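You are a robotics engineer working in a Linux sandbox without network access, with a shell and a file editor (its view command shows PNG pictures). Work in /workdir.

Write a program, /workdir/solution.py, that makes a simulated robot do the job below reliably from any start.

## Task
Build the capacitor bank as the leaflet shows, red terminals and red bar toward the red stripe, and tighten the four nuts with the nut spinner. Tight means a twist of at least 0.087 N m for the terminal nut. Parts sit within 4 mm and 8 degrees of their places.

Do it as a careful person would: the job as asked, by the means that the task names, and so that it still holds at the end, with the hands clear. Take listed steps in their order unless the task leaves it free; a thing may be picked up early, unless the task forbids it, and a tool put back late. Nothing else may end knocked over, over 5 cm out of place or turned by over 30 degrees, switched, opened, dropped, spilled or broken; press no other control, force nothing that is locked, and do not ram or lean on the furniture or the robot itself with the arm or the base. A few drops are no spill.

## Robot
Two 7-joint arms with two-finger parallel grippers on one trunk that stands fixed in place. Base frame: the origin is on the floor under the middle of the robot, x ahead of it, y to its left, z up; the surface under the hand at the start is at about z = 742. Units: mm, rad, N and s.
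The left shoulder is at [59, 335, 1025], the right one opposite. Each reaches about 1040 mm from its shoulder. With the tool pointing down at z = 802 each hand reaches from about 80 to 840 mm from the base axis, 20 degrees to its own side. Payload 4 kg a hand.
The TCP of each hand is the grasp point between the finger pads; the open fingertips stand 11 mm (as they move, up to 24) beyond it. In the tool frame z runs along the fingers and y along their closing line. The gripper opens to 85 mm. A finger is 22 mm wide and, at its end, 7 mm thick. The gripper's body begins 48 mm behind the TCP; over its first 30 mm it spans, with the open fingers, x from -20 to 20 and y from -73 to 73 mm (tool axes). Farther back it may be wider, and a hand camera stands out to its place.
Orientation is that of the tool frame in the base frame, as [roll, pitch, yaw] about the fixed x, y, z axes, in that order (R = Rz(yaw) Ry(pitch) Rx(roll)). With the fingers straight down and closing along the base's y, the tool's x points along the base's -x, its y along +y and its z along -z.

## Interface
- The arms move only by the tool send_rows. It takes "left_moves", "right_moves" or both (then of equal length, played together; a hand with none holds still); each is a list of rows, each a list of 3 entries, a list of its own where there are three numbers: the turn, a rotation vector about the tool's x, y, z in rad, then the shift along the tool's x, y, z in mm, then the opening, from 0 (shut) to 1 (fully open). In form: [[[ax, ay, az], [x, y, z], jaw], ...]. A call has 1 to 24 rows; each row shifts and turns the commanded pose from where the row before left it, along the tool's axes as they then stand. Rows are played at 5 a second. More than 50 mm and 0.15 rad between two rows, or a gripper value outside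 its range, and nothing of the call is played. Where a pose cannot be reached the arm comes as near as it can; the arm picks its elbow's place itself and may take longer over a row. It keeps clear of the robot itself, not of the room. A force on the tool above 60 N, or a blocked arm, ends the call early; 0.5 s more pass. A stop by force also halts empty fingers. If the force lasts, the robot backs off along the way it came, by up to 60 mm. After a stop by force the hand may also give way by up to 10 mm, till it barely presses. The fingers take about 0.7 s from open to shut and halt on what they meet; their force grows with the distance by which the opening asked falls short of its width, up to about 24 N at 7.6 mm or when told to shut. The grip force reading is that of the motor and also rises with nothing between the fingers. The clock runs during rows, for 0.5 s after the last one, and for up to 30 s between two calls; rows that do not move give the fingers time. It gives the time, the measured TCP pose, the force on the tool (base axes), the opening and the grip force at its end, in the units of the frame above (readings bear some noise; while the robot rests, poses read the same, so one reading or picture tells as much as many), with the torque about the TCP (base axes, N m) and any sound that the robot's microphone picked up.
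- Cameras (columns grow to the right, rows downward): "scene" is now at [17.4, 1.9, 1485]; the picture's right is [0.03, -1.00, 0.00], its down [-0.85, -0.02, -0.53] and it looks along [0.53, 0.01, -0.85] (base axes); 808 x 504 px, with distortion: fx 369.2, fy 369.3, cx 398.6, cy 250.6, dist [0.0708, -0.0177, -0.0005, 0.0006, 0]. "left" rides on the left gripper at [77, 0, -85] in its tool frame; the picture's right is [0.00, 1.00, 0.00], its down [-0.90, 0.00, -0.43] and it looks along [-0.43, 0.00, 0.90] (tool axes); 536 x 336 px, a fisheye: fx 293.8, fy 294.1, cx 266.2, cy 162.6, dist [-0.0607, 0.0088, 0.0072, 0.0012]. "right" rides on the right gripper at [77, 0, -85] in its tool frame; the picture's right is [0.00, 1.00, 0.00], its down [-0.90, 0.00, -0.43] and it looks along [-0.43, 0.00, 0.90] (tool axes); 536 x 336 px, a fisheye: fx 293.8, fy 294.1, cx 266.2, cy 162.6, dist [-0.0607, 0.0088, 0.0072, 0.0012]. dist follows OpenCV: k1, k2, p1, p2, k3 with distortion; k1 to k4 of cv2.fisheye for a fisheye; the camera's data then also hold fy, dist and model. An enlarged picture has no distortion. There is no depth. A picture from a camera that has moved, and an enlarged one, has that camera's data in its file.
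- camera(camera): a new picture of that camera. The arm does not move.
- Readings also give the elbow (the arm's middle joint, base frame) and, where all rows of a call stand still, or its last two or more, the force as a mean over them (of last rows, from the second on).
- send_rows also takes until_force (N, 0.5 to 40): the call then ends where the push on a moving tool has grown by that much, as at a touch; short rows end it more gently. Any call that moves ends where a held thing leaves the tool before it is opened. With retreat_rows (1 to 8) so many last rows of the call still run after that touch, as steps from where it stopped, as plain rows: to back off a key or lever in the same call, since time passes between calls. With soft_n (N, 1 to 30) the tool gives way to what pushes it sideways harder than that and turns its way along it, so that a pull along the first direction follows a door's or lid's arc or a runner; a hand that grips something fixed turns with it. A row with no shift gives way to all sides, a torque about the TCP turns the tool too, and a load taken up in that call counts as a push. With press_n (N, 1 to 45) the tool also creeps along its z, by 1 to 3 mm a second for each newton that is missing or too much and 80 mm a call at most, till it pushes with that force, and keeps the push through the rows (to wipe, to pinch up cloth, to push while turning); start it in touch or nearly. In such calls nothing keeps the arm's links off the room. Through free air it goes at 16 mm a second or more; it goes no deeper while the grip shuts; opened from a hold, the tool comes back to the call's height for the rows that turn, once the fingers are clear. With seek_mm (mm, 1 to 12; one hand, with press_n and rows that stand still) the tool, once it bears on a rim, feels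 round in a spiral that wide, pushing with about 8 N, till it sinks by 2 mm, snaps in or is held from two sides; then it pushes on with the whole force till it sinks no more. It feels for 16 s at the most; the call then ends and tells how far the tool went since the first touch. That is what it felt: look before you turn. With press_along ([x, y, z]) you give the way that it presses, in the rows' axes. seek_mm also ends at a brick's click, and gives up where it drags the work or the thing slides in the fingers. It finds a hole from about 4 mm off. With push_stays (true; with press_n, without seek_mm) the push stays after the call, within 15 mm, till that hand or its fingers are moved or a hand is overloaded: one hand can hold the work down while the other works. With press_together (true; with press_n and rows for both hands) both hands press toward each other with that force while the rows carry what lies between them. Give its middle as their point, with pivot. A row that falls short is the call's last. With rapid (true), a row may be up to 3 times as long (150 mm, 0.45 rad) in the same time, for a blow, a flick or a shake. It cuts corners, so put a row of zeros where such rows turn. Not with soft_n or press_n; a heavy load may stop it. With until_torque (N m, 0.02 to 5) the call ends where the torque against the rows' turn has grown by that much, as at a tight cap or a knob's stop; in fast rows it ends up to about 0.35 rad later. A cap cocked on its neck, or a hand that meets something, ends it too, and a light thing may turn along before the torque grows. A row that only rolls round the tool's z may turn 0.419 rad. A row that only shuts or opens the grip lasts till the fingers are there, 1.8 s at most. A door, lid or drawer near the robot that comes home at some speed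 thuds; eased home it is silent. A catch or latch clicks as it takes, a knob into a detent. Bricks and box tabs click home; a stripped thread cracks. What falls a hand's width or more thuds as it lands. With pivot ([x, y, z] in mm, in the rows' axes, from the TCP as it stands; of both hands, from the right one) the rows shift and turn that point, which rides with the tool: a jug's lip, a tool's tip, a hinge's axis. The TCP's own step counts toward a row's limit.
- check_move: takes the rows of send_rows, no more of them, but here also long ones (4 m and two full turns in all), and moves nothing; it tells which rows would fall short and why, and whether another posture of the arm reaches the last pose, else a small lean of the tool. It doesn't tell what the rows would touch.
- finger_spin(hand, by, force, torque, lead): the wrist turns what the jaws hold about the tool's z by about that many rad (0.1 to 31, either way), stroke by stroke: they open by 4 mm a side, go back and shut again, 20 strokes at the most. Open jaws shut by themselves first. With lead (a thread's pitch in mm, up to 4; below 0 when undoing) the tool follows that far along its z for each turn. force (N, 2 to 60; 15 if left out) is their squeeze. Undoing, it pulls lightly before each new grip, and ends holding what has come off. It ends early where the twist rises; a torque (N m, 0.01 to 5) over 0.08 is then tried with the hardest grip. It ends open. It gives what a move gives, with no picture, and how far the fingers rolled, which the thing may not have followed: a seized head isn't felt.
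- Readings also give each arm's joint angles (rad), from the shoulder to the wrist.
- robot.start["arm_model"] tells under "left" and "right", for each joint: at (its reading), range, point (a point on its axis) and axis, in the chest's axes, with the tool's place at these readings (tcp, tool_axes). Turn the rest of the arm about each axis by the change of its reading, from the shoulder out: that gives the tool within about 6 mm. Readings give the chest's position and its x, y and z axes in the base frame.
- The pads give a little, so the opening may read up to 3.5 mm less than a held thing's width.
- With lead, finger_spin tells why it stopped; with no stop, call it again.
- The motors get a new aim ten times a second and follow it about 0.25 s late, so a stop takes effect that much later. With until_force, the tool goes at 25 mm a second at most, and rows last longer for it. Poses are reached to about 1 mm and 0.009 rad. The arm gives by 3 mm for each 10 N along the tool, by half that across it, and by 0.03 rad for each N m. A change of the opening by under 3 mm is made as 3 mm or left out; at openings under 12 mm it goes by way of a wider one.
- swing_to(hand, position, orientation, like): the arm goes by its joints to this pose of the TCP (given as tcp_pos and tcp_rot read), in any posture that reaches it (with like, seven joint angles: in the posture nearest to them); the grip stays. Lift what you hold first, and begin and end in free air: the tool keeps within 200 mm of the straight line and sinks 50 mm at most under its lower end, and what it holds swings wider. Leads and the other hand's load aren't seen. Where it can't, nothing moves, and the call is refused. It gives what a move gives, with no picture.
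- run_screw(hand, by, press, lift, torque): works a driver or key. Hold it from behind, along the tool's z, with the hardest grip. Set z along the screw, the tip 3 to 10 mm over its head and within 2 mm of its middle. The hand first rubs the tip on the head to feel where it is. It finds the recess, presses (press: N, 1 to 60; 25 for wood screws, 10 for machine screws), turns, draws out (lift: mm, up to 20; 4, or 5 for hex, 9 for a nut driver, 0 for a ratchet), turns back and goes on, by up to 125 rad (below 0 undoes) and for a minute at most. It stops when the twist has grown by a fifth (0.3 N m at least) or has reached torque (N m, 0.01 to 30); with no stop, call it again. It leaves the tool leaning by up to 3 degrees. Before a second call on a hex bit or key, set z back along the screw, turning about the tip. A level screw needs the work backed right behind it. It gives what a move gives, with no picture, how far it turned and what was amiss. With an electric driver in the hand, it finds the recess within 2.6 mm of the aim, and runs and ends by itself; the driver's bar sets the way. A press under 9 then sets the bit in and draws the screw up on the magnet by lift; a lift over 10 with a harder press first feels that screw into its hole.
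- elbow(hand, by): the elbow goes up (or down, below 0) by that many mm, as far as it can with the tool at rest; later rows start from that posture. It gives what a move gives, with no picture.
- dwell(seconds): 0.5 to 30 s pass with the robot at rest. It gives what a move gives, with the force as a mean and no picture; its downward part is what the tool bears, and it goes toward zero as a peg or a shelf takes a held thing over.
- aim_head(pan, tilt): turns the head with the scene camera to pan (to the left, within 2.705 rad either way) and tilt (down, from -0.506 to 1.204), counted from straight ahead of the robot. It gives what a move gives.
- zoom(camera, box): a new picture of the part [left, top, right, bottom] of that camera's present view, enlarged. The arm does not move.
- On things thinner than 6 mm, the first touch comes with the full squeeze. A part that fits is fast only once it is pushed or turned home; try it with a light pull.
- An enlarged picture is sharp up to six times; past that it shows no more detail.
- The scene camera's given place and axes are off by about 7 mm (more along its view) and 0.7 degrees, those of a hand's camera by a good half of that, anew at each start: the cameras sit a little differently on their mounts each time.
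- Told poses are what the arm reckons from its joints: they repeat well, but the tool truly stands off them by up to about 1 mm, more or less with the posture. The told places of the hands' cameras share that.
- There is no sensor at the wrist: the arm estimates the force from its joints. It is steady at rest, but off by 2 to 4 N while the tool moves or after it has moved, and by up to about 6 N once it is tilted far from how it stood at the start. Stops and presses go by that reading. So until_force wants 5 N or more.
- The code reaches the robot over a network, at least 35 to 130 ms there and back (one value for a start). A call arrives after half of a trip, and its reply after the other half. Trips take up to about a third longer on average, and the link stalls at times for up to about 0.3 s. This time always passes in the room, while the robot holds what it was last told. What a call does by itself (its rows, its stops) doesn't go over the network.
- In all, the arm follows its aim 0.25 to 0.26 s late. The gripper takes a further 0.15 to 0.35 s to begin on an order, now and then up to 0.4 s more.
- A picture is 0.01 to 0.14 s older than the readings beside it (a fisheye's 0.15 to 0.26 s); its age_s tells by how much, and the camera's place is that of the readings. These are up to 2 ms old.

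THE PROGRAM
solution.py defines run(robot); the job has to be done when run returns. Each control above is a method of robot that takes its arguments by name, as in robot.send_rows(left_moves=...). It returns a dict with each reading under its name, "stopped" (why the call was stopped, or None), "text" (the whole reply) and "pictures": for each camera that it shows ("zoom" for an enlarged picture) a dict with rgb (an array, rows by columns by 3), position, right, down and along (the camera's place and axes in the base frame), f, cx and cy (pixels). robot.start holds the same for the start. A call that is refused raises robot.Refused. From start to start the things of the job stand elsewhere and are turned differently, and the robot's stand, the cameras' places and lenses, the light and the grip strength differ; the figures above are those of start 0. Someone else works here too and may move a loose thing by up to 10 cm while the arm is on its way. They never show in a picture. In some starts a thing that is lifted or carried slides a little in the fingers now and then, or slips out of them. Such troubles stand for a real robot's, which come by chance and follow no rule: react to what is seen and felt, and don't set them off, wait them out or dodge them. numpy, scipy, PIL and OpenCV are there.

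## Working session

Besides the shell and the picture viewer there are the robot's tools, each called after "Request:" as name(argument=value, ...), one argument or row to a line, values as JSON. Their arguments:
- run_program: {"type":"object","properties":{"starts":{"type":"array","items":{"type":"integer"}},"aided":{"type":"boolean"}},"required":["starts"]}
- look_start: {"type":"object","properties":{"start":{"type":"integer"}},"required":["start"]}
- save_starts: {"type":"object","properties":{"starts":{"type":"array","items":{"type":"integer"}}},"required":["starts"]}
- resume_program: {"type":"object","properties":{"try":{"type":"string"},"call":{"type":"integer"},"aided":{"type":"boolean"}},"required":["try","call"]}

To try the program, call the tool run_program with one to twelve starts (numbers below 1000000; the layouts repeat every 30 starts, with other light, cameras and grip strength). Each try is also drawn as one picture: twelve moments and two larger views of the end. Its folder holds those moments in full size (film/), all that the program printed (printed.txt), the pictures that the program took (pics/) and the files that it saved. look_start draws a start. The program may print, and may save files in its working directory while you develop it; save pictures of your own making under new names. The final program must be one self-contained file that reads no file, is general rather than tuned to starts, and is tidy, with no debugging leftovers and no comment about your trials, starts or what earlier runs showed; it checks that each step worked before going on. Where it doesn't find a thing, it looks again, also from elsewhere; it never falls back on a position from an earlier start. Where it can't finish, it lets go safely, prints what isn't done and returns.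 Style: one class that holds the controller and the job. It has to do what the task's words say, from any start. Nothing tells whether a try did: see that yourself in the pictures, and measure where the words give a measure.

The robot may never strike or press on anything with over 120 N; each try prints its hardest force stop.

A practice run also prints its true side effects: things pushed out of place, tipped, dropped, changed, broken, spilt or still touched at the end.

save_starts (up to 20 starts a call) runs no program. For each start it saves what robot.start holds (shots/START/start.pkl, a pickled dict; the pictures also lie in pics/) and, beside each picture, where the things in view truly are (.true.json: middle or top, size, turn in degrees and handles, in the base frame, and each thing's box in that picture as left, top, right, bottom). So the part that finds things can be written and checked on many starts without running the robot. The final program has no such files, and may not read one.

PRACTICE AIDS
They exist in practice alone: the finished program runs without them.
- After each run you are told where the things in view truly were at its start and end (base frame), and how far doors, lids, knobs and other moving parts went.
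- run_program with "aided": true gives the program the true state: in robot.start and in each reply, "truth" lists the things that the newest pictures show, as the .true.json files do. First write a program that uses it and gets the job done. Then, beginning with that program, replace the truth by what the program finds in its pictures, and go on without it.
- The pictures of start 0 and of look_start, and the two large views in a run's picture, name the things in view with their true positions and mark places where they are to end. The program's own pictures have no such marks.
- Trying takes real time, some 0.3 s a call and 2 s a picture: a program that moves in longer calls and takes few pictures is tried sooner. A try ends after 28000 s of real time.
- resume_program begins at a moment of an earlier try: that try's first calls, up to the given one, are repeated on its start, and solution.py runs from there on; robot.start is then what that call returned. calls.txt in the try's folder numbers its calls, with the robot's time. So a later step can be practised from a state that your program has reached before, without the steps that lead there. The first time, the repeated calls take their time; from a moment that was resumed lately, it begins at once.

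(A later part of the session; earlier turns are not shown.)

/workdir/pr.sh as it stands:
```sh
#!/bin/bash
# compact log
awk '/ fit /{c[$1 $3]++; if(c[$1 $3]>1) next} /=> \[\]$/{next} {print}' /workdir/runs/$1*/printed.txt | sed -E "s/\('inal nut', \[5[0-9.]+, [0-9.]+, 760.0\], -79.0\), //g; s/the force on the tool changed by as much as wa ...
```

```bash
cd /workdir; ./pr.sh 014 210 | head -150
```

```text
   [376] fit nut q=0.87 (425.7 83.2 841.3 | 0.0 0.0 27.4) d=(-0.2 0.5 0.1 | 0.0 0.0 1.1)
   [380] fit spinner q=0.63 (427.1 82.4 1005.5 | -90.5 89.5 -66.0) d=(0.1 0.1 0.4 | 0.0 0.1 -0.1)
[380 t653] check_hold left -> True
tip [ -0.14   0.16 194.37]
[381 t657] --- 0 over tip [-0.25  0.48  2.66] roll 2.60 F [-0.6, 0.3, 0.6] T [-0.09, -0.18, -0.06] q7 -2.592 [([426.0, 83.0, 843.0], 26.0), -93.0] []
   [382] send_rows {'until_force': 5} => ["stopped in row 3 (left hand): FORCE"]
[382 t658] lower left (425.4 83.3 1029.4 | 180.0 0.0 114.5) 5 -> 10.76 F [-0.7, 0.0, 1.9] w 29.3
[382 t658] down tip [-0.75  0.48 -0.24] roll 2.60 F [-0.7, 0.0, 1.9] T [-0.16, -0.18, 0.0] q7 -2.592 [([426.0, 83.0, 843.0], 26.0), -93.0] ["stopped in row 3 (left hand): FORCE"]
[383 t666] turned tip [  0.86   0.86 -10.14] roll -2.64 F [-0.7, 1.4, 5.1] T [-0.17, 0.1, -0.1] q7 2.201 [([426.0, 84.0, 842.0], 129.0), -93.0] []
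[384 t668] out tip [-0.4  -1.38  1.67] roll -2.59 F [0.9, 0.8, -1.3] T [-0.22, 0.02, -0.05] q7 2.176 [([426.0, 83.0, 842.0], 129.0), -93.0] []
[386 t674] --- 1 over tip [-1.42 -0.56  1.57] roll 2.59 F [-0.2, -0.5, 0.1] T [-0.07, 0.0, -0.02] q7 -2.0 [([426.0, 83.0, 842.0], 129.0), -93.0] []
   [387] send_rows {'until_force': 5} => ["stopped in row 3 (left hand): FORCE"]
[387 t675] lower left (425.4 83.3 1029.4 | 180.0 0.0 114.5) 5 -> 10.06 F [-0.1, -0.1, 1.4] w 29.3
[387 t675] down tip [-1.17 -0.89 -0.94] roll 2.60 F [-0.1, -0.1, 1.4] T [-0.08, 0.11, -0.13] q7 -2.0 [([426.0, 83.0, 842.0], 129.0), -93.0] ["stopped in row 3 (left hand): FORCE"]
[388 t684] turned tip [ 1.7   0.72 -1.73] roll -2.63 F [-0.5, 0.4, 2.5] T [-0.21, 0.05, -0.11] q7 2.653 [([425.0, 84.0, 841.0], -99.0), -93.0] []
[389 t686] out tip [-0.28  0.14  2.56] roll -2.58 F [-0.2, 0.5, -0.6] T [-0.26, -0.09, -0.14] q7 2.606 [([425.0, 84.0, 841.0], -99.0), -93.0] []
[391 t692] --- 2 over tip [-0.73 -0.12  2.06] roll 2.60 F [0.4, 0.6, 0.4] T [-0.18, 0.12, 0.01] q7 -1.983 [([425.0, 84.0, 841.0], -99.0), -93.0] []
   [392] send_rows {'until_force': 5} => ["stopped in row 3 (left hand): FORCE"]
[392 t694] lower left (425.4 83.3 1029.4 | 180.0 0.0 114.5) 5 -> 9.36 F [0.0, 0.0, 2.5] w 29.3
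[392 t694] down tip [ 1.33  0.03 -1.64] roll 2.60 F [0.0, 0.0, 2.5] T [-0.1, -0.1, -0.13] q7 -1.977 [([425.0, 84.0, 841.0], -99.0), -93.0] ["stopped in row 3 (left hand): FORCE"]
[393 t706] turned tip [ -0.58   0.37 -10.14] roll -2.63 F [0.9, 0.4, 1.4] T [-0.2, -0.31, -0.11] q7 2.66 [([425.0, 83.0, 841.0], 9.0), -93.0] []
[394 t708] out tip [-1.56  0.39  3.07] roll -2.59 F [-0.8, 0.4, 0.0] T [-0.16, -0.15, -0.18] q7 2.621 [([425.0, 83.0, 841.0], 9.0), -93.0] []
[396 t714] --- 3 over tip [ 1.11 -1.88  2.57] roll 2.61 F [-0.7, 0.2, -0.3] T [-0.04, -0.08, -0.15] q7 -1.979 [([425.0, 83.0, 841.0], 9.0), -93.0] []
   [397] send_rows {'until_force': 5} => ["stopped in row 4 (left hand): FORCE"]
[397 t715] lower left (425.4 83.3 1029.4 | 180.0 0.0 114.5) 5 -> 8.66 F [-0.6, 0.2, 0.6] w 29.3
[397 t715] down tip [ 1.75 -0.57 -2.34] roll 2.60 F [-0.6, 0.2, 0.6] T [-0.12, -0.16, -0.07] q7 -1.974 [([425.0, 83.0, 841.0], 9.0), -93.0] ["stopped in row 4 (left hand): FORCE"]
[398 t724] turned tip [ -0.83   0.69 -10.34] roll -2.64 F [1.9, -0.3, 2.4] T [0.07, -0.13, -0.02] q7 2.67 [([425.0, 84.0, 840.0], 129.0), -93.0] []
[399 t725] out tip [-0.66  0.44  1.86] roll -2.59 F [0.0, 0.2, -1.7] T [-0.04, 0.05, -0.1] q7 2.62 [([425.0, 84.0, 840.0], 129.0), -93.0] []
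[401 t731] --- 4 over tip [-0.84 -0.86  1.56] roll 2.60 F [0.1, 1.1, 1.2] T [-0.31, 0.01, -0.01] q7 -1.963 [([425.0, 84.0, 840.0], 129.0), -93.0] []
   [402] send_rows {'until_force': 5} => ["stopped in row 4 (left hand): FORCE"]
[402 t733] lower left (425.4 83.3 1029.4 | 180.0 0.0 114.5) 5 -> 7.86 F [-0.3, 0.9, 2.8] w 29.3
[402 t733] down tip [-1.13 -1.17 -3.13] roll 2.60 F [-0.3, 0.9, 2.8] T [-0.41, 0.03, -0.07] q7 -1.96 [([425.0, 84.0, 840.0], 129.0), -93.0] ["stopped in row 4 (left hand): FORCE"]
[403 t741] turned tip [ 1.7   0.92 -3.53] roll -2.64 F [-0.9, -0.4, 3.2] T [-0.32, -0.15, -0.1] q7 2.674 [([425.0, 84.0, 839.0], -83.0), -93.0] []
[404 t742] out tip [-1.09  0.72  3.06] roll -2.58 F [-1.1, -0.9, -1.4] T [0.08, -0.25, -0.13] q7 2.621 [([425.0, 84.0, 839.0], -81.0), -93.0] []
[406 t748] --- 5 over tip [ 0.63 -0.66  2.57] roll 2.60 F [0.3, -0.6, -1.2] T [0.04, 0.01, -0.11] q7 -1.939 [([425.0, 84.0, 839.0], -81.0), -93.0] []
   [407] send_rows {'until_force': 5} => ["stopped in row 3 (left hand): FORCE"]
[407 t750] lower left (425.4 83.3 1029.4 | 180.0 0.0 114.5) 5 -> 7.56 F [-0.5, 0.0, 1.9] w 29.3
[407 t750] down tip [ 0.48 -0.3  -3.44] roll 2.60 F [-0.5, 0.0, 1.9] T [-0.12, -0.14, -0.07] q7 -1.939 [([425.0, 84.0, 839.0], -81.0), -93.0] ["stopped in row 3 (left hand): FORCE"]
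[408 t758] turned tip [ -0.58   1.05 -10.24] roll -2.64 F [-0.4, 0.4, 4.5] T [-0.13, -0.16, -0.03] q7 2.679 [([425.0, 84.0, 839.0], 9.0), -93.0] []
[409 t760] out tip [-0.4  -0.69  2.56] roll -2.58 F [-0.4, -0.3, -0.7] T [-0.13, -0.06, -0.07] q7 2.625 [([425.0, 84.0, 839.0], 9.0), -93.0] []
[411 t766] --- 6 over tip [-0.07  0.23  3.06] roll 2.60 F [-0.9, 1.0, -0.4] T [-0.2, -0.14, -0.04] q7 -1.95 [([425.0, 84.0, 839.0], 9.0), -93.0] []
   [412] send_rows {'until_force': 5} => ["stopped in row 4 (left hand): FORCE"]
[412 t767] lower left (425.4 83.3 1029.4 | 180.0 0.0 114.5) 5 -> 6.66 F [-1.1, 0.4, 2.4] w 29.3
[412 t767] down tip [ 0.43 -0.57 -4.34] roll 2.60 F [-1.1, 0.4, 2.4] T [-0.1, -0.11, -0.08] q7 -1.946 [([425.0, 84.0, 839.0], 9.0), -93.0] ["stopped in row 4 (left hand): FORCE"]
[413 t772] turned tip [-1.04  0.43 -4.54] roll 0.85 F [-0.9, 0.6, 3.0] T [-0.11, -0.09, -0.11] q7 -0.489 [([425.0, 84.0, 838.0], -60.0), -93.0] []
[414 t777] turned tip [-0.99 -0.26 -4.64] roll -0.89 F [-1.7, 0.2, 3.9] T [-0.2, -0.1, -0.13] q7 1.065 [([425.0, 84.0, 838.0], -129.0), -93.0] []
[415 t783] turned tip [ 0.76 -0.94 -4.84] roll -2.63 F [-1.2, 0.2, 3.2] T [0.02, 0.17, -0.07] q7 2.677 [([425.0, 84.0, 838.0], 160.0), -93.0] []
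[416 t784] out tip [0.45 1.4  2.17] roll -2.59 F [0.2, 0.0, -1.1] T [-0.25, 0.0, -0.14] q7 2.628 [([425.0, 84.0, 838.0], 161.0), -93.0] []
[418 t790] --- 7 over tip [-0.11 -0.38  2.86] roll 2.60 F [-1.0, -0.2, 0.7] T [-0.07, -0.1, -0.13] q7 -1.939 [([425.0, 84.0, 838.0], 161.0), -93.0] []
   [419] send_rows {'until_force': 5} => ["stopped in row 4 (left hand): FORCE"]
[419 t792] lower left (425.4 83.3 1029.4 | 180.0 0.0 114.5) 5 -> 6.06 F [-1.5, 0.3, 2.3] w 29.3
[419 t792] down tip [ 0.21  0.09 -4.94] roll 2.60 F [-1.5, 0.3, 2.3] T [-0.06, -0.2, -0.15] q7 -1.932 [([425.0, 84.0, 838.0], 161.0), -93.0] ["stopped in row 4 (left hand): FORCE"]
[420 t798] turned tip [ -1.19   0.8  -10.03] roll 0.86 F [-0.4, -0.2, 2.4] T [-0.07, 0.08, -0.08] q7 -0.49 [([425.0, 84.0, 838.0], 89.0), -93.0] []
[421 t803] turned tip [  0.36   1.18 -10.14] roll -0.89 F [-1.1, 2.8, 3.3] T [0.04, -0.13, -0.15] q7 1.066 [([426.0, 84.0, 837.0], -11.0), -93.0] []
   [422] send_rows {'press_n': 4, 'until_torque': 0.25} => ['stopped in row 12 (left hand): the torque grew by the amount asked; the commanded pose is now the measured one']
[422 t808] turned tip [  0.35   1.19 -10.03] roll -1.71 F [0.5, 1.1, 0.5] T [-0.21, 0.08, -0.11] q7 1.82 [([426.0, 84.0, 837.0], -60.0), -93.0] ['stopped in row 12 (left hand): the torque grew by the amount ask
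[423 t809] dwell tip [  0.49   1.19 -10.04] roll -1.72 F [0.4, 0.8, -0.1] T [-0.23, 0.06, -0.12] q7 1.82 [([426.0, 84.0, 837.0], -60.0), -93.0] []
[424 t810] more 0.04 tip [  0.6    1.22 -10.03] roll -1.75 F [0.7, 1.5, 0.5] T [-0.02, -0.04, 0.06] q7 1.854 [([426.0, 84.0, 837.0], -60.0), -93.0] []
[425 t811] more 0.08 tip [ 0.94  1.65 -9.93] roll -1.80 F [0.7, 2.5, 0.2] T [0.01, -0.01, 0.09] q7 1.894 [([426.0, 84.0, 838.0], -62.0), -93.0] []
[426 t811] more 0.12 tip [ 0.46  1.36 -9.94] roll -1.83 F [1.2, 4.1, 0.0] T [0.16, -0.26, 0.17] q7 1.93 [([426.0, 84.0, 838.0], -64.0), -93.0] []
[427 t812] more 0.16 tip [ 0.41  0.45 -9.74] roll -1.87 F [1.9, 4.2, 0.4] T [0.13, -0.13, -0.02] q7 1.967 [([426.0, 84.0, 838.0], -66.0), -93.0] []
[428 t813] more 0.20 tip [ 0.41  0.2  -9.34] roll -1.91 F [1.2, 3.8, 1.9] T [0.37, -0.25, 0.06] q7 2.007 [([426.0, 84.0, 838.0], -69.0), -93.0] []
[429 t814] more 0.24 tip [-0.03  0.24 -9.34] roll -1.96 F [1.3, 3.8, 2.6] T [0.32, -0.14, 0.07] q7 2.047 [([426.0, 84.0, 838.0], -71.0), -93.0] []
[430 t814] more 0.28 tip [-0.25  0.1  -9.84] roll -1.99 F [1.1, 4.1, 3.9] T [0.32, -0.15, 0.09] q7 2.075 [([426.0, 84.0, 838.0], -73.0), -93.0] []
[431 t815] more 0.32 tip [-0.32  0.32 -9.84] roll -2.04 F [0.5, 4.0, 4.2] T [0.42, -0.25, 0.15] q7 2.117 [([426.0, 84.0, 838.0], -76.0), -93.0] []
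[432 t817] out tip [-0.91 -4.37  0.68] roll -1.99 F [-0.5, 2.5, -3.7] T [-0.17, -0.25, -0.11] q7 2.084 [([426.0, 80.0, 848.0], -75.0), -93.0] []
      truth [('mp plate', [434.0, 51.0, 756.0], -93.0), ('inal nut', [425.0, 83.0, 837.0], -72.0), ('inal nut', [444.0, 19.0, 843.0], 19.0), (' spinner', [398.0, 68.0, 986.0], 120.0)]
   [440] fit nut q=0.95 (443.4 18.9 841.2 | 0.0 0.0 18.6) d=(-1.2 0.6 0.0 | 0.0 0.0 -2.2)
   [444] fit spinner q=0.55 (444.6 18.2 1004.0 | -83.4 89.4 -64.0) d=(0.9 -0.4 -0.6 | -0.0 -0.1 -0.3)
[444 t838] check_hold left -> True
tip [ -1.6   -0.16 198.36]
[445 t842] --- 0 over tip [-1.42 -0.76  2.62] roll 2.60 F [-0.7, 0.0, 0.6] T [-0.06, -0.11, -0.12] q7 -2.583 [([444.0, 19.0, 843.0], 19.0), -93.0] []
   [446] send_rows {'until_force': 5} => ["stopped in row 4 (left hand): FORCE"]
[446 t844] lower left (443.0 20.5 1033.4 | 180.0 0.0 109.6) 5 -> 7.11 F [0.2, 0.5, 0.8] w 29.3
[446 t844] down tip [-0.58  0.09 -3.89] roll 2.60 F [0.2, 0.5, 0.8] T [-0.12, 0.0, -0.08] q7 -2.595 [([444.0, 19.0, 843.0], 19.0), -93.0] ["stopped in row 4 (left hand): FORCE"]
[447 t853] turned tip [ 1.62  0.14 -4.38] roll -2.64 F [-0.5, 1.1, 3.4] T [-0.21, -0.12, -0.04] q7 2.176 [([444.0, 19.0, 842.0], 173.0), -93.0] []
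[448 t854] out tip [-1.16  0.82  2.  ] roll -2.59 F [0.0, 0.3, -0.8] T [-0.18, -0.02, -0.1] q7 2.135 [([444.0, 19.0, 842.0], 174.0), -93.0] []
[450 t860] --- 1 over tip [-0.94 -0.11  3.31] roll 2.60 F [-1.0, 1.1, -0.5] T [-0.24, -0.21, 0.07] q7 -2.124 [([444.0, 19.0, 842.0], 174.0), -93.0] []
   [451] send_rows {'until_force': 5} => ["stopped in row 4 (left hand): FORCE"]
[451 t862] lower left (443.0 20.5 1033.4 | 180.0 0.0 109.6) 5 -> 6.41 F [-1.0, 1.3, 1.1] w 29.3
[451 t862] down tip [-0.04  0.69 -4.59] roll 2.60 F [-1.0, 1.3, 1.1] T [-0.11, -0.19, 0.0] q7 -2.119 [([444.0, 19.0, 842.0], 174.0), -93.0] ["stopped in row 4 (left hand): FORCE"]
[452 t871] turned tip [ 0.55 -0.22 -5.18] roll -2.65 F [-1.0, -0.2, 0.7] T [-0.1, -0.14, -0.09] q7 2.587 [([444.0, 19.0, 841.0], -70.0), -93.0] []
[453 t872] out tip [0.19 0.49 2.42] roll -2.59 F [0.1, 1.5, -1.5] T [-0.3, 0.16, -0.09] q7 2.527 [([444.0, 19.0, 841.0], -70.0), -93.0] []
[455 t878] --- 2 over tip [-0.35 -0.21  2.41] roll 2.60 F [-0.2, 1.5, -0.3] T [-0.3, -0.03, 0.01] q7 -2.182 [([444.0, 19.0, 841.0], -70.0), -93.0] []
   [456] send_rows {'until_force': 5} => ["stopped in row 4 (left hand): FORCE"]
[456 t880] lower left (443.0 20.5 1033.4 | 180.0 0.0 109.6) 5 -> 5.61 F [-1.3, 1.1, 2.2] w 29.3
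[456 t880] down tip [ 0.36 -0.41 -5.39] roll 2.60 F [-1.3, 1.1, 2.2] T [-0.24, -0.19, -0.01] q7 -2.182 [([444.0, 19.0, 841.0], -70.0), -93.0] ["stopped in row 4 (left hand): FORCE"]
[457 t888] turned tip [-0.06 -0.33 -5.98] roll -2.63 F [0.9, 0.5, 3.5] T [-0.3, 0.09, -0.12] q7 2.536 [([444.0, 19.0, 841.0], 66.0), -93.0] []
[458 t890] out tip [-0.59  0.45  2.3 ] roll -2.59 F [-0.2, 0.5, -1.7] T [-0.21, -0.11, -0.01] q7 2.498 [([444.0, 18.0, 841.0], 67.0), -93.0] []
[460 t896] --- 3 over tip [0.25 0.8  1.61] roll 2.60 F [-0.8, 0.3, 0.0] T [-0.21, -0.13, -0.14] q7 -2.117 [([444.0, 18.0, 841.0], 67.0), -93.0] []
   [461] send_rows {'until_force': 5} => ["stopped in row 4 (left hand): FORCE"]
[461 t897] lower left (443.0 20.5 1033.4 | 180.0 0.0 109.6) 5 -> 5.01 F [-1.0, 0.1, 2.0] w 29.3
[461 t897] down tip [ 0.71  0.57 -5.99] roll 2.60 F [-1.0, 0.1, 2.0] T [-0.06, -0.13, 0.07] q7 -2.11 [([444.0, 19.0, 841.0], 67.0), -93.0] ["stopped in row 4 (left hand): FORCE"]
[462 t906] turned tip [ 0.1  -1.77 -6.48] roll -2.63 F [-1.6, 0.9, 2.6] T [-0.37, -0.23, -0.01] q7 2.581 [([444.0, 18.0, 840.0], -128.0), -93.0] []
[463 t907] out tip [-0.68  0.85  2.21] roll -2.58 F [0.0, 0.2, -1.2] T [-0.22, 0.01, -0.14] q7 2.524 [([444.0, 18.0, 840.0], -128.0), -93.0] []
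[465 t913] --- 4 over tip [0.01 0.1  2.51] roll 2.59 F [-0.9, 0.6, -0.1] T [-0.28, -0.21, -0.05] q7 -2.08 [([444.0, 18.0, 840.0], -128.0), -93.0] []
   [466] send_rows {'until_force': 5} => ["stopped in row 4 (left hand): FORCE"]
[466 t915] lower left (443.0 20.5 1033.4 | 180.0 0.0 109.6) 5 -> 4.51 F [-0.1, 0.0, 0.7] w 29.3
[466 t915] down tip [ 0.24  0.47 -6.49] roll 2.60 F [-0.1, 0.0, 0.7] T [-0.04, 0.07, 0.02] q7 -2.084 [([444.0, 18.0, 840.0], -128.0), -93.0] ["stopped in row 4 (left hand): FORCE"]
[467 t923] turned tip [-0.33 -1.31 -7.09] roll -2.64 F [-0.9, 0.3, 4.4] T [-0.23, -0.06, 0.07] q7 2.602 [([444.0, 18.0, 839.0], -11.0), -93.0] []
[468 t925] out tip [0.95 1.15 2.32] roll -2.58 F [-1.3, -0.1, -1.4] T [-0.09, -0.22, -0.18] q7 2.541 [([444.0, 18.0, 839.0], -10.0), -93.0] []
[470 t931] --- 5 over tip [1.02 0.27 2.42] roll 2.60 F [-1.7, -0.9, 0.5] T [0.05, -0.39, -0.15] q7 -2.079 [([444.0, 18.0, 839.0], -10.0), -93.0] []
   [471] send_rows {'until_force': 5} => ["stopped in row 4 (left hand): FORCE"]
[471 t932] lower left (443.0 20.5 1033.4 | 180.0 0.0 109.6) 5 -> 3.61 F [-0.8, 0.3, 1.6] w 29.3
[471 t932] down tip [-0.61 -0.25 -7.39] roll 2.61 F [-0.8, 0.3, 1.6] T [-0.1, -0.11, 0.1] q7 -2.079 [([444.0, 18.0, 839.0], -10.0), -93.0] ["stopped in row 4 (left hand): FORCE"]
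[472 t941] turned tip [ 0.71  0.31 -7.59] roll -2.64 F [-0.6, 0.2, 1.3] T [-0.19, -0.08, -0.15] q7 2.597 [([444.0, 18.0, 839.0], 129.0), -93.0] []
[473 t942] out tip [0.31 0.15 2.61] roll -2.59 F [-1.3, 0.8, -1.4] T [-0.17, -0.15, -0.11] q7 2.552 [([444.0, 18.0, 839.0], 129.0), -93.0] []
[475 t949] --- 6 over tip [-0.33  1.32  2.31] roll 2.60 F [-1.2, 0.2, -0.4] T [-0.2, -0.24, -0.15] q7 -2.157 [([444.0, 18.0, 839.0], 129.0), -93.0] []
   [476] send_rows {'until_force': 5} => ["stopped in row 4 (left hand): FORCE"]
[476 t950] lower left (443.0 20.5 1033.4 | 180.0 0.0 109.6) 5 -> 3.31 F [0.0, 0.2, 2.4] w 29.3
[476 t950] down tip [-0.59  0.61 -7.7 ] roll 2.60 F [0.0, 0.2, 2.4] T [-0.23, 0.06, -0.07] q7 -2.161 [([444.0, 18.0, 839.0], 129.0), -93.0] ["stopped in row 4 (left hand): FORCE"]
[477 t955] turned tip [ 0.15  0.1  -7.8 ] roll 0.85 F [-1.5, 0.2, 2.4] T [-0.15, -0.12, 0.0] q7 -0.614 [([444.0, 18.0, 839.0], 56.0), -93.0] []
[478 t960] turned tip [ 1.54 -0.15 -7.99] roll -0.88 F [0.0, 1.7, 1.2] T [-0.37, 0.02, 0.01] q7 0.958 [([444.0, 18.0, 839.0], 12.0), -93.0] []
[479 t964] turned tip [-1.31 -1.22 -8.19] roll -2.63 F [-0.6, -0.5, 1.6] T [-0.18, -0.07, 0.01] q7 2.548 [([444.0, 18.0, 838.0], -47.0), -93.0] []
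[480 t966] out tip [0.28 0.57 3.21] roll -2.58 F [-1.1, -0.2, -1.4] T [-0.08, -0.2, -0.07] q7 2.499 [([444.0, 18.0, 838.0], -47.0), -93.0] []
[482 t972] --- 7 over tip [ 1.07 -0.08  3.12] roll 2.60 F [-1.0, 1.0, -0.3] T [-0.32, -0.23, -0.13] q7 -2.08 [([444.0, 18.0, 838.0], -47.0), -93.0] []
   [483] send_rows {'until_force': 5} => ["stopped in row 4 (left hand): FORCE"]
[483 t974] lower left (443.0 20.5 1033.4 | 180.0 0.0 109.6) 5 -> 2.71 F [-1.3, 0.6, 1.2] w 29.3
[483 t974] down tip [ 0.18 -0.25 -8.29] roll 2.60 F [-1.3, 0.6, 1.2] T [-0.1, -0.14, -0.04] q7 -2.07 [([444.0, 18.0, 838.0], -47.0), -93.0] ["stopped in row 4 (left hand): FORCE"]
[484 t978] turned tip [ 0.67  1.78 -8.5 ] roll 0.85 F [0.0, -0.2, 1.5] T [-0.12, -0.35, -0.08] q7 -0.555 [([444.0, 18.0, 838.0], -118.0), -93.0] []
[485 t984] turned tip [-0.28 -0.54 -8.59] roll -0.89 F [-1.6, 0.8, 1.0] T [-0.25, -0.18, -0.06] q7 1.018 [([444.0, 18.0, 838.0], 179.0), -93.0] []
[486 t989] turned tip [ 0.08 -1.23 -8.59] roll -2.62 F [-1.2, -1.9, 3.3] T [-0.03, -0.18, 0.0] q7 2.587 [([444.0, 18.0, 838.0], 122.0), -93.0] []
[487 t991] out tip [0.47 0.41 2.41] roll -2.58 F [-0.4, -0.4, -1.9] T [0.0, -0.11, 0.02] q7 2.545 [([444.0, 18.0, 838.0], 122.0), -93.0] []
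[489 t997] --- 8 over tip [0.07 0.73 1.31] roll 2.60 F [-1.6, 0.2, 0.3] T [-0.23, -0.18, -0.05] q7 -2.122 [([444.0, 18.0, 838.0], 122.0), -93.0] []
[490 t998] lower left (443.0 20.5 1033.4 | 180.0 0.0 109.6) 5 -> 2.41 F [-1.3, 0.9, 4.3] w 29.3
[490 t998] down tip [-0.8  -1.28 -8.58] roll 2.60 F [-1.3, 0.9, 4.3] T [-0.22, 0.0, -0.11] q7 -2.1 [([444.0, 18.0, 838.0], 122.0), -93.0] []
[491 t1005] turned tip [ 0.77  1.98 -8.8 ] roll 0.85 F [-0.4, 0.8, 2.5] T [-0.19, 0.05, -0.08] q7 -0.579 [([444.0, 18.0, 838.0], 45.0), -93.0] []
   [492] send_rows {'press_n': 4, 'until_torque': 0.15} => ['stopped in row 16 (left hand): the torque grew by the amount asked; the commanded pose is now the measured one']
[492 t1010] turned tip [ 0.76  0.24 -8.99] roll -0.43 F [-1.2, -0.1, 2.1] T [-0.05, -0.24, -0.22] q7 0.574 [([444.0, 18.0, 837.0], -8.0), -93.0] ['stopped in row 16 (left hand): the torque grew by the amount as
[493 t1012] dwell tip [ 0.47 -0.05 -8.99] roll -0.43 F [-1.3, 0.1, 1.9] T [-0.05, -0.19, -0.21] q7 0.574 [([444.0, 18.0, 837.0], -8.0), -93.0] []
[494 t1012] more 0.04 tip [ 0.84  0.22 -8.99] roll -0.47 F [-0.9, -0.8, 1.8] T [0.04, -0.16, -0.19] q7 0.611 [([444.0, 18.0, 837.0], -8.0), -93.0] []
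[495 t1013] more 0.08 tip [-0.69 -0.93 -8.89] roll -0.51 F [-0.7, 0.1, 1.1] T [-0.26, -0.2, -0.12] q7 0.648 [([444.0, 18.0, 837.0], -8.0), -93.0] []
[496 t1014] more 0.12 tip [-0.33 -0.37 -8.99] roll -0.55 F [-0.6, -0.4, 1.2] T [-0.36, -0.03, -0.05] q7 0.681 [([444.0, 18.0, 837.0], -8.0), -93.0] []
[497 t1016] out tip [0.24 1.93 3.62] roll -0.50 F [-0.4, 0.1, -0.5] T [-0.16, -0.1, -0.12] q7 0.632 [([444.0, 19.0, 837.0], -8.0), -93.0] []
      truth [('mp plate', [434.0, 51.0, 756.0], -93.0), ('inal nut', [425.0, 83.0, 837.0], -71.0), ('inal nut', [444.0, 19.0, 837.0], -8.0), (' spinner', [451.0, -9.0, 992.0], 171.0)]
```

```bash
cd /workdir; for r in 015 016; do ls runs/${r}*; cut -c1-200 runs/${r}*/log.txt; done; cat runs/016*/printed.txt | tail -30; ls runs/014*/ | head -30
```

```text
calls.txt
film
film.png
log.txt
printed.txt
solution.py
press 4
0.00 F [-1.2, 3.5, 4.0] T [0.15, -0.01, -0.1] tip [ 0.4  1.  -0.1] P(435,51,756|-93) C(434,20,795|-97) C(437,82,795|-101) B(435,51,838|86) r(424,53,846|-94) b(446,49,846|87) n(426,84,837|-11) n(444,19
0.00 F [-1.2, 2.4, 3.6] T [0.29, -0.05, -0.09] tip [0.1 0.5 0.2] P(435,51,756|-93) C(434,20,795|-97) C(437,82,795|-101) B(435,51,838|86) r(424,52,846|-93) b(446,49,846|87) n(426,84,838|-11) n(444,19,8
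0.10 F [-1.5, 3.2, 2.6] T [0.28, -0.21, -0.04] tip [-0.3  0.3  0.1] P(435,51,756|-93) C(434,20,795|-97) C(437,82,795|-101) B(435,51,838|86) r(424,52,846|-93) b(446,49,846|87) n(426,83,838|-17) n(444,1
0.20 F [-2.2, 1.8, 2.9] T [0.41, -0.12, -0.1] tip [-0.2 -0.3  0.1] P(435,51,756|-93) C(434,20,795|-97) C(437,82,795|-101) B(435,51,838|86) r(424,52,846|-93) b(446,49,846|87) n(426,83,838|-22) n(444,19
0.30 F [-0.2, 1.9, 0.7] T [0.19, -0.03, 0.01] tip [-0.2 -0.3  0.1] P(435,51,756|-93) C(434,20,795|-97) C(437,82,795|-101) B(435,51,838|86) r(424,52,846|-94) b(446,49,846|87) n(426,84,838|-28) n(444,19
0.40 F [-1.3, 0.8, 2.8] T [0.24, -0.09, -0.05] tip [-0.4 -0.4  0. ] P(435,51,756|-93) C(433,20,795|-97) C(437,82,795|-101) B(435,51,838|86) r(424,52,846|-93) b(446,50,846|87) n(426,84,837|-33) n(444,1
0.50 F [-1.8, 1.2, 3.7] T [0.29, 0.12, 0.11] tip [-0.2 -0.3  0. ] P(435,51,756|-93) C(433,20,795|-97) C(437,82,795|-101) B(435,51,838|86) r(424,52,846|-94) b(446,49,846|87) n(426,84,837|-39) n(444,19,
0.55 F [-1.7, 1.9, 0.9] T [0.08, -0.02, -0.01] tip [-0.3 -0.4  0. ] P(435,51,756|-93) C(433,20,795|-97) C(437,82,795|-101) B(435,51,838|86) r(424,52,846|-94) b(446,49,846|87) n(426,84,837|-42) n(444,1
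0.60 F [-1.5, 3.2, 3.2] T [0.2, 0.22, 0.06] tip [ 0.3 -0.1  0. ] P(435,51,756|-93) C(433,20,795|-97) C(437,82,795|-102) B(435,51,838|85) r(424,52,846|-94) b(446,49,846|86) n(426,84,838|-44) n(444,19,8
0.65 F [-1.3, 1.4, 3.5] T [0.21, 0.16, 0.03] tip [-0.   0.2  0.1] P(435,51,756|-93) C(433,20,795|-97) C(437,82,795|-102) B(435,52,838|85) r(424,53,846|-95) b(446,50,846|86) n(427,84,838|-48) n(443,19,
0.70 F [-0.3, 1.8, 1.7] T [-0.06, 0.03, 0.02] tip [0.3 0.2 0. ] P(435,51,756|-93) C(433,20,795|-97) C(437,82,795|-102) B(435,52,838|85) r(424,53,846|-95) b(446,50,846|86) n(427,84,838|-50) n(443,19,84
0.75 F [-1.2, 1.1, 1.9] T [0.39, -0.07, 0.04] tip [0.2 0.2 0.3] P(435,51,756|-93) C(433,20,795|-97) C(437,82,795|-103) B(435,51,838|85) r(424,53,846|-95) b(446,49,846|85) n(427,84,838|-53) n(443,19,84
0.80 F [-1.2, 0.8, 3.9] T [0.32, -0.08, -0.06] tip [0.4 0.6 0.1] P(435,51,756|-93) C(433,20,795|-97) C(437,82,795|-103) B(435,52,838|85) r(424,53,846|-95) b(446,50,846|85) n(427,84,838|-56) n(443,19,8
0.85 F [-0.6, 2.8, 3.5] T [0.52, -0.05, 0.02] tip [0.3 0.8 0. ] P(435,51,756|-93) C(433,20,795|-97) C(437,82,795|-103) B(435,51,838|85) r(423,53,846|-95) b(446,49,846|85) n(426,84,838|-59) n(443,19,84
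0.90 F [-0.2, 3.3, 3.8] T [0.36, -0.01, 0.03] tip [-0.3 -0.2  0.4] P(435,51,756|-93) C(432,20,795|-98) C(437,81,795|-103) B(434,51,838|84) r(423,52,846|-96) b(446,49,847|85) n(426,84,838|-62) n(442,18
0.95 F [-1.0, 2.3, 3.7] T [0.52, -0.16, 0.02] tip [-0.4 -0.1  0.4] P(435,51,756|-93) C(432,20,795|-98) C(437,81,795|-103) B(434,51,838|84) r(423,52,846|-96) b(445,49,847|85) n(426,84,838|-64) n(442,19
1.00 F [-0.4, 2.7, 3.5] T [0.47, 0.04, -0.06] tip [0.1 0.  0.5] P(435,51,756|-93) C(432,20,795|-98) C(437,81,795|-104) B(434,51,838|84) r(423,53,846|-96) b(446,49,847|84) n(427,84,838|-67) n(442,19,84
1.05 F [-0.7, 3.7, 2.2] T [0.37, -0.11, 0.1] tip [ 0.6 -0.2  0.6] P(435,51,756|-93) C(432,20,795|-98) C(437,81,795|-104) B(434,51,838|83) r(423,53,847|-97) b(446,49,847|84) n(427,84,838|-70) n(442,19,
1.10 F [0.1, 2.4, 2.6] T [0.35, -0.18, 0.08] tip [0.2 0.6 0.2] P(435,51,756|-93) C(432,20,795|-97) C(437,81,795|-104) B(434,51,838|83) r(423,53,846|-97) b(445,49,847|84) n(427,84,838|-73) n(441,19,843
1.15 F [0.5, 2.6, 3.6] T [0.55, 0.09, 0.19] tip [0.2 0.5 0.2] P(435,51,756|-93) C(432,20,795|-97) C(437,81,795|-104) B(434,51,838|83) r(423,53,846|-97) b(445,49,847|84) n(427,84,838|-76) n(441,19,844|
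1.20 F [0.3, 3.0, 3.6] T [0.63, 0.01, 0.14] tip [0.3 0.6 0.2] P(435,51,756|-93) C(432,20,796|-97) C(437,81,795|-104) B(434,51,839|83) r(423,53,846|-97) b(445,49,847|84) n(427,84,838|-79) n(441,19,844|
1.25 F [0.0, 2.4, 2.2] T [0.73, -0.1, 0.18] tip [0.3 0.4 0.3] P(435,51,756|-93) C(432,20,796|-97) C(437,81,795|-105) B(434,51,839|83) r(423,53,847|-97) b(445,49,847|83) n(427,84,838|-82) n(441,19,844|
1.30 F [0.7, 3.7, 2.4] T [0.7, -0.13, 0.13] tip [-0.1  0.7  0.2] P(435,51,756|-93) C(431,20,796|-97) C(437,81,795|-105) B(434,51,839|83) r(422,53,847|-97) b(445,49,847|83) n(427,84,838|-85) n(441,19,8
1.35 F [1.3, 4.2, 2.5] T [0.71, -0.09, 0.13] tip [-0.1  0.3  0.3] P(435,51,756|-93) C(431,20,796|-97) C(437,81,795|-105) B(434,51,839|82) r(423,53,847|-98) b(445,49,847|83) n(427,84,838|-87) n(440,19,
1.40 F [1.0, 4.0, 2.2] T [0.68, -0.19, 0.17] tip [-0.4  0.4  0.6] P(435,51,756|-93) C(431,20,796|-97) C(437,81,795|-105) B(433,51,839|82) r(422,53,847|-98) b(445,49,847|83) n(427,84,838|-90) n(440,19,
1.45 F [-0.1, 5.2, 4.0] T [0.61, -0.13, 0.07] tip [-0.2  0.1  0.7] P(435,51,756|-93) C(431,20,796|-97) C(437,81,795|-106) B(433,51,839|82) r(422,53,847|-98) b(445,49,847|83) n(427,84,838|-93) n(440,19
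1.50 F [-0.1, 5.9, 3.4] T [0.56, -0.09, 0.03] tip [0.1 0.3 0.9] P(435,51,756|-93) C(431,20,796|-97) C(437,81,795|-107) B(433,51,839|80) r(422,53,847|-100) b(445,49,847|81) n(427,84,838|-96) n(439,20,8
1.55 F [0.5, 5.4, 4.0] T [0.6, 0.09, 0.19] tip [0.8 0.6 1. ] P(435,51,756|-93) C(430,20,796|-97) C(437,81,795|-108) B(433,51,840|79) r(422,53,847|-101) b(444,49,848|80) n(428,84,838|-99) n(438,20,845|
1.60 F [1.6, 5.4, 2.3] T [0.66, -0.23, 0.19] tip [ 0.6 -0.3  1.1] P(435,50,756|-93) C(430,20,796|-98) C(437,80,795|-109) B(432,50,840|79) r(422,53,847|-101) b(444,48,848|80) n(428,84,838|-102) n(437,1
1.65 F [1.3, 4.6, 3.9] T [0.74, -0.21, 0.14] tip [ 0.7 -0.   1.1] P(435,50,756|-93) C(430,20,796|-98) C(438,80,795|-109) B(432,50,840|79) r(422,53,847|-101) b(444,48,848|79) n(428,84,838|-105) n(437,1
1.70 F [2.1, 3.8, 3.5] T [0.7, -0.36, 0.21] tip [ 0.4 -0.7  0.9] P(434,49,756|-94) C(429,19,797|-98) C(437,79,795|-109) B(432,50,840|78) r(422,52,847|-102) b(444,47,848|79) n(428,83,838|-108) n(437,19
1.75 F [1.3, 4.7, 2.1] T [0.54, -0.28, 0.26] tip [ 0.4 -0.6  0.9] P(434,49,756|-94) C(429,19,797|-98) C(437,79,795|-109) B(432,50,840|78) r(422,52,847|-102) b(444,47,848|79) n(428,83,838|-110) n(437,1
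1.80 F [1.7, 5.2, 3.2] T [0.31, -0.46, 0.16] tip [ 0.3 -0.5  0.8] P(434,49,756|-94) C(429,19,797|-98) C(438,79,795|-110) B(432,50,840|78) r(422,52,847|-102) b(444,47,848|79) n(428,83,838|-113) n(437,1
1.85 F [2.1, 4.9, 3.8] T [0.26, -0.44, 0.2] tip [ 0.4 -0.5  0.9] P(434,49,756|-94) C(429,19,797|-98) C(437,79,795|-110) B(432,50,840|78) r(422,52,847|-102) b(444,47,848|79) n(428,83,838|-116) n(436,18
P(434,49,756|-94) C(433,19,795|-98) C(437,84,800|-107) B(434,56,845|82) r(422,61,853|-99) b(446,51,851|86) n(427,91,842|-113) n(443,19,843|20) s(425,84,976|87)
calls.txt
film
film.png
log.txt
printed.txt
solution.py
press 15
0.00 F [-1.5, 3.7, 12.3] T [0.22, 0.14, -0.06] tip [ 0.5  0.8 -0.2] P(435,51,756|-93) C(434,20,795|-97) C(437,82,795|-102) B(435,51,838|86) r(424,53,846|-94) b(446,49,846|87) n(444,19,843|21) s(423,83
0.00 F [-1.9, 3.8, 12.9] T [0.21, 0.2, -0.06] tip [ 0.6  0.6 -0.2] P(435,51,756|-93) C(434,20,795|-97) C(437,82,795|-101) B(435,51,838|86) r(424,53,846|-94) b(446,49,846|87) n(444,19,843|21) s(423,83,
0.10 F [-2.3, 4.5, 13.5] T [0.09, -0.01, -0.07] tip [ 0.4 -0.7 -0.1] P(435,51,756|-93) C(434,20,795|-97) C(437,82,795|-101) B(435,51,838|86) r(424,53,846|-94) b(446,49,846|87) n(444,19,843|21) s(423,8
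0.20 F [-2.3, 2.9, 13.5] T [0.27, 0.01, -0.08] tip [ 0.1 -0.8  0. ] P(435,51,756|-93) C(433,20,795|-97) C(437,82,795|-101) B(435,51,838|86) r(424,53,846|-94) b(446,49,846|87) n(444,19,843|21) s(423,83
0.30 F [-0.9, 2.7, 12.9] T [0.11, 0.06, -0.07] tip [ 0.4 -0.9  0. ] P(435,51,756|-93) C(433,20,795|-97) C(437,82,795|-101) B(435,51,838|86) r(424,53,846|-94) b(446,49,846|87) n(444,19,843|21) s(423,83
0.40 F [-1.8, 0.1, 12.6] T [-0.02, -0.01, -0.03] tip [-0.1 -0.6  0. ] P(435,51,756|-93) C(433,20,795|-97) C(437,82,795|-102) B(435,51,838|86) r(424,53,846|-94) b(446,50,846|87) n(444,19,843|21) s(423,
0.50 F [-1.7, 1.2, 15.3] T [0.17, -0.03, 0.12] tip [ 0.2 -0.7 -0.1] P(435,51,756|-93) C(433,20,795|-97) C(437,82,795|-102) B(435,51,838|86) r(424,53,846|-94) b(446,49,846|87) n(444,19,843|21) s(423,84
0.55 F [-0.7, 1.2, 12.3] T [-0.03, -0.09, 0.06] tip [-0.3 -0.7 -0.3] P(435,51,756|-93) C(433,20,795|-97) C(437,82,795|-102) B(435,52,838|86) r(424,53,846|-94) b(446,50,846|86) n(444,19,843|21) s(423,8
0.60 F [-0.7, 1.9, 14.7] T [-0.13, 0.08, 0.08] tip [-0.3 -0.5  0. ] P(435,51,756|-93) C(433,20,795|-97) C(437,82,795|-102) B(435,52,838|86) r(424,53,846|-94) b(446,50,846|86) n(444,19,843|21) s(423,84
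0.65 F [-0.4, 0.1, 13.1] T [-0.1, 0.11, 0.03] tip [-0.1 -0.6  0.1] P(435,51,756|-93) C(433,20,795|-97) C(437,82,795|-102) B(435,52,838|85) r(424,53,846|-94) b(446,50,846|86) n(444,19,843|21) s(423,85,
0.70 F [-0.7, 1.0, 13.7] T [-0.19, 0.33, 0.0] tip [-0.3 -0.4  0. ] P(435,51,756|-93) C(433,20,795|-97) C(437,82,795|-102) B(435,52,838|85) r(424,53,846|-94) b(446,50,846|86) n(444,19,843|21) s(423,85,
0.75 F [-1.2, -0.7, 12.9] T [-0.07, 0.1, 0.03] tip [-0.4 -0.5  0. ] P(435,51,756|-93) C(433,20,795|-97) C(437,82,795|-102) B(435,52,838|85) r(423,53,846|-95) b(446,50,846|86) n(443,19,843|21) s(423,85
0.80 F [-2.1, -1.5, 13.4] T [-0.15, 0.15, -0.04] tip [-0.4 -0.   0. ] P(435,51,756|-93) C(433,20,795|-97) C(437,82,795|-102) B(435,52,838|85) r(423,53,846|-95) b(446,50,846|86) n(443,19,843|21) s(424,
0.85 F [-2.0, -0.1, 13.1] T [-0.19, 0.2, 0.07] tip [-0.1  0.   0.1] P(435,51,756|-93) C(433,20,795|-98) C(437,82,795|-103) B(435,52,838|85) r(423,53,846|-95) b(446,50,846|85) n(443,19,843|20) s(424,85
0.90 F [-1.0, -1.0, 12.9] T [-0.11, 0.12, 0.0] tip [-0.2  0.2  0.1] P(435,51,756|-93) C(432,20,795|-98) C(437,82,795|-103) B(435,52,838|84) r(423,53,846|-96) b(446,50,846|85) n(443,19,843|20) s(424,86
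0.95 F [-1.7, -1.7, 12.9] T [0.13, 0.06, 0.11] tip [ 0.   0.8 -0.1] P(435,51,756|-93) C(432,20,795|-98) C(437,82,795|-103) B(434,52,838|84) r(423,54,846|-96) b(445,50,846|85) n(442,19,843|20) s(424,86
1.00 F [-1.6, -1.0, 13.0] T [0.05, 0.22, -0.04] tip [-0.1  1.  -0.1] P(435,51,756|-93) C(432,20,795|-98) C(437,82,795|-103) B(434,52,838|84) r(423,54,846|-96) b(445,50,847|85) n(442,19,843|20) s(424,8
1.05 F [-2.0, 1.6, 13.2] T [0.03, 0.21, 0.09] tip [ 0.1  0.8 -0.1] P(435,51,756|-93) C(432,21,795|-98) C(437,82,795|-103) B(434,52,838|84) r(423,54,846|-96) b(445,50,847|84) n(442,19,843|20) s(424,86,
1.10 F [-1.8, 1.7, 14.7] T [0.29, 0.08, 0.12] tip [-0.1  0.9 -0.1] P(435,51,756|-93) C(432,21,795|-97) C(437,82,795|-103) B(434,52,838|84) r(423,54,846|-96) b(445,50,847|84) n(442,19,843|20) s(424,86,
1.15 F [-1.2, 1.4, 12.8] T [0.29, 0.27, 0.06] tip [ 0.1  0.7 -0.1] P(435,51,756|-93) C(432,21,795|-97) C(437,82,795|-103) B(434,52,838|84) r(423,54,846|-96) b(445,50,847|84) n(442,19,843|21) s(425,87,
1.20 F [-1.4, 1.9, 14.6] T [0.51, 0.35, 0.12] tip [-0.1  0.7  0. ] P(435,51,756|-93) C(432,21,795|-97) C(437,82,795|-104) B(434,52,838|84) r(423,54,846|-96) b(445,50,847|84) n(442,19,843|21) s(424,87,
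1.25 F [-2.6, 2.7, 16.0] T [0.7, 0.18, 0.1] tip [0.4 0.8 0. ] P(435,51,756|-93) C(432,21,795|-97) C(437,82,795|-104) B(434,52,838|84) r(423,54,846|-96) b(445,50,847|84) n(442,19,843|21) s(425,86,950|1
1.30 F [-1.2, 3.4, 14.1] T [0.41, 0.13, 0.11] tip [0.4 0.8 0.1] P(435,51,756|-93) C(432,21,795|-97) C(437,82,795|-104) B(434,52,838|84) r(423,53,846|-96) b(445,50,847|84) n(442,19,843|21) s(425,86,950
1.35 F [-0.8, 3.5, 14.1] T [0.49, 0.31, 0.18] tip [-0.2  0.9 -0.1] P(435,51,756|-93) C(432,21,795|-97) C(437,82,795|-104) B(434,52,838|84) r(423,53,846|-96) b(445,50,847|84) n(442,19,843|21) s(425,87,
1.40 F [-1.0, 4.8, 13.8] T [0.47, 0.19, 0.24] tip [-0.   0.8  0.1] P(435,51,756|-93) C(432,20,795|-97) C(437,82,795|-104) B(434,52,838|84) r(423,53,846|-96) b(445,50,847|84) n(442,19,843|21) s(425,87,
1.45 F [-1.5, 5.3, 13.5] T [0.49, 0.04, 0.17] tip [-0.   0.7  0.1] P(435,51,756|-93) C(432,20,795|-97) C(437,82,795|-104) B(434,52,838|84) r(423,53,846|-97) b(445,50,847|84) n(442,19,843|21) s(425,86,
1.50 F [-2.1, 6.3, 13.9] T [0.37, 0.24, 0.25] tip [0.2 0.7 0. ] P(435,51,756|-93) C(432,20,795|-97) C(437,82,795|-104) B(434,52,838|84) r(423,53,846|-97) b(445,50,847|84) n(442,19,843|21) s(425,86,950
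1.55 F [-1.7, 5.3, 14.3] T [0.53, 0.1, 0.26] tip [0.1 1.  0.1] P(435,51,756|-93) C(432,20,795|-97) C(437,82,795|-104) B(434,52,838|84) r(423,53,846|-97) b(445,50,847|84) n(442,19,843|21) s(425,87,950|
1.60 F [-1.5, 6.0, 14.1] T [0.69, 0.08, 0.29] tip [0.  0.5 0.1] P(435,51,756|-93) C(432,20,795|-97) C(437,82,795|-104) B(434,52,838|84) r(423,53,846|-97) b(445,49,847|84) n(441,19,843|21) s(426,87,950
1.65 F [-1.1, 4.9, 14.8] T [1.09, 0.04, 0.17] tip [ 0.   0.2 -0.1] P(435,51,756|-93) C(432,20,795|-97) C(437,82,795|-104) B(434,52,838|84) r(423,53,846|-97) b(445,49,847|84) n(441,19,843|21) s(426,86,
1.70 F [-1.3, 4.4, 13.4] T [0.85, -0.03, 0.24] tip [ 0.1 -0.1 -0.1] P(435,51,756|-93) C(432,20,795|-97) C(437,82,795|-104) B(434,52,838|83) r(423,53,846|-97) b(445,49,847|84) n(441,19,843|21) s(426,86
1.75 F [-1.8, 5.4, 12.2] T [0.75, -0.06, 0.33] tip [0.3 0.  0. ] P(435,51,756|-93) C(432,20,795|-97) C(437,82,795|-104) B(434,52,838|83) r(423,53,846|-97) b(445,49,847|84) n(441,19,844|21) s(426,87,95
1.80 F [-1.7, 6.8, 14.1] T [0.67, -0.07, 0.32] tip [0.2 0.1 0. ] P(435,51,756|-93) C(432,20,796|-97) C(437,82,795|-104) B(434,51,838|83) r(423,53,846|-97) b(445,49,847|84) n(441,19,844|21) s(426,86,95
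1.85 F [-1.5, 6.1, 14.1] T [0.66, -0.01, 0.13] tip [ 1.  -0.3  0. ] P(435,51,756|-93) C(432,20,796|-97) C(437,82,795|-104) B(434,51,838|83) r(423,53,846|-97) b(445,49,847|83) n(441,19,844|21) s(426,86
P(435,51,756|-93) C(433,20,795|-97) C(437,82,795|-100) B(435,52,838|86) r(424,53,846|-93) b(447,51,846|87) n(444,19,843|21) s(425,82,974|88)
calls.txt
f0376_nut.jpg
f0376_nut.pkl
f0380_spinner.jpg
f0380_spinner.pkl
f0380_spinnerb.jpg
f0380_spinnerb.pkl
f0380_spinnerbb.jpg
f0380_spinnerbb.pkl
f0380_spinnerbbb.jpg
f0380_spinnerbbb.pkl
f0380_spinnerbbbb.jpg
f0380_spinnerbbbb.pkl
f0380_spinnerbbbbb.jpg
f0380_spinnerbbbbb.pkl
f0380_spinnerbbbbbb.jpg
f0380_spinnerbbbbbb.pkl
f0380_spinnerbbbbbbb.jpg
f0380_spinnerbbbbbbb.pkl
f0380_spinnerbbbbbbbb.jpg
f0380_spinnerbbbbbbbb.pkl
f0380_spinnerbbbbbbbbb.jpg
f0380_spinnerbbbbbbbbb.pkl
f0380_spinnerbbbbbbbbbb.jpg
f0380_spinnerbbbbbbbbbb.pkl
f0380_spinnerbbbbbbbbbbb.jpg
f0380_spinnerbbbbbbbbbbb.pkl
f0380_spinnerbbbbbbbbbbbb.jpg
f0380_spinnerbbbbbbbbbbbb.pkl
f0440_nut.jpg
```

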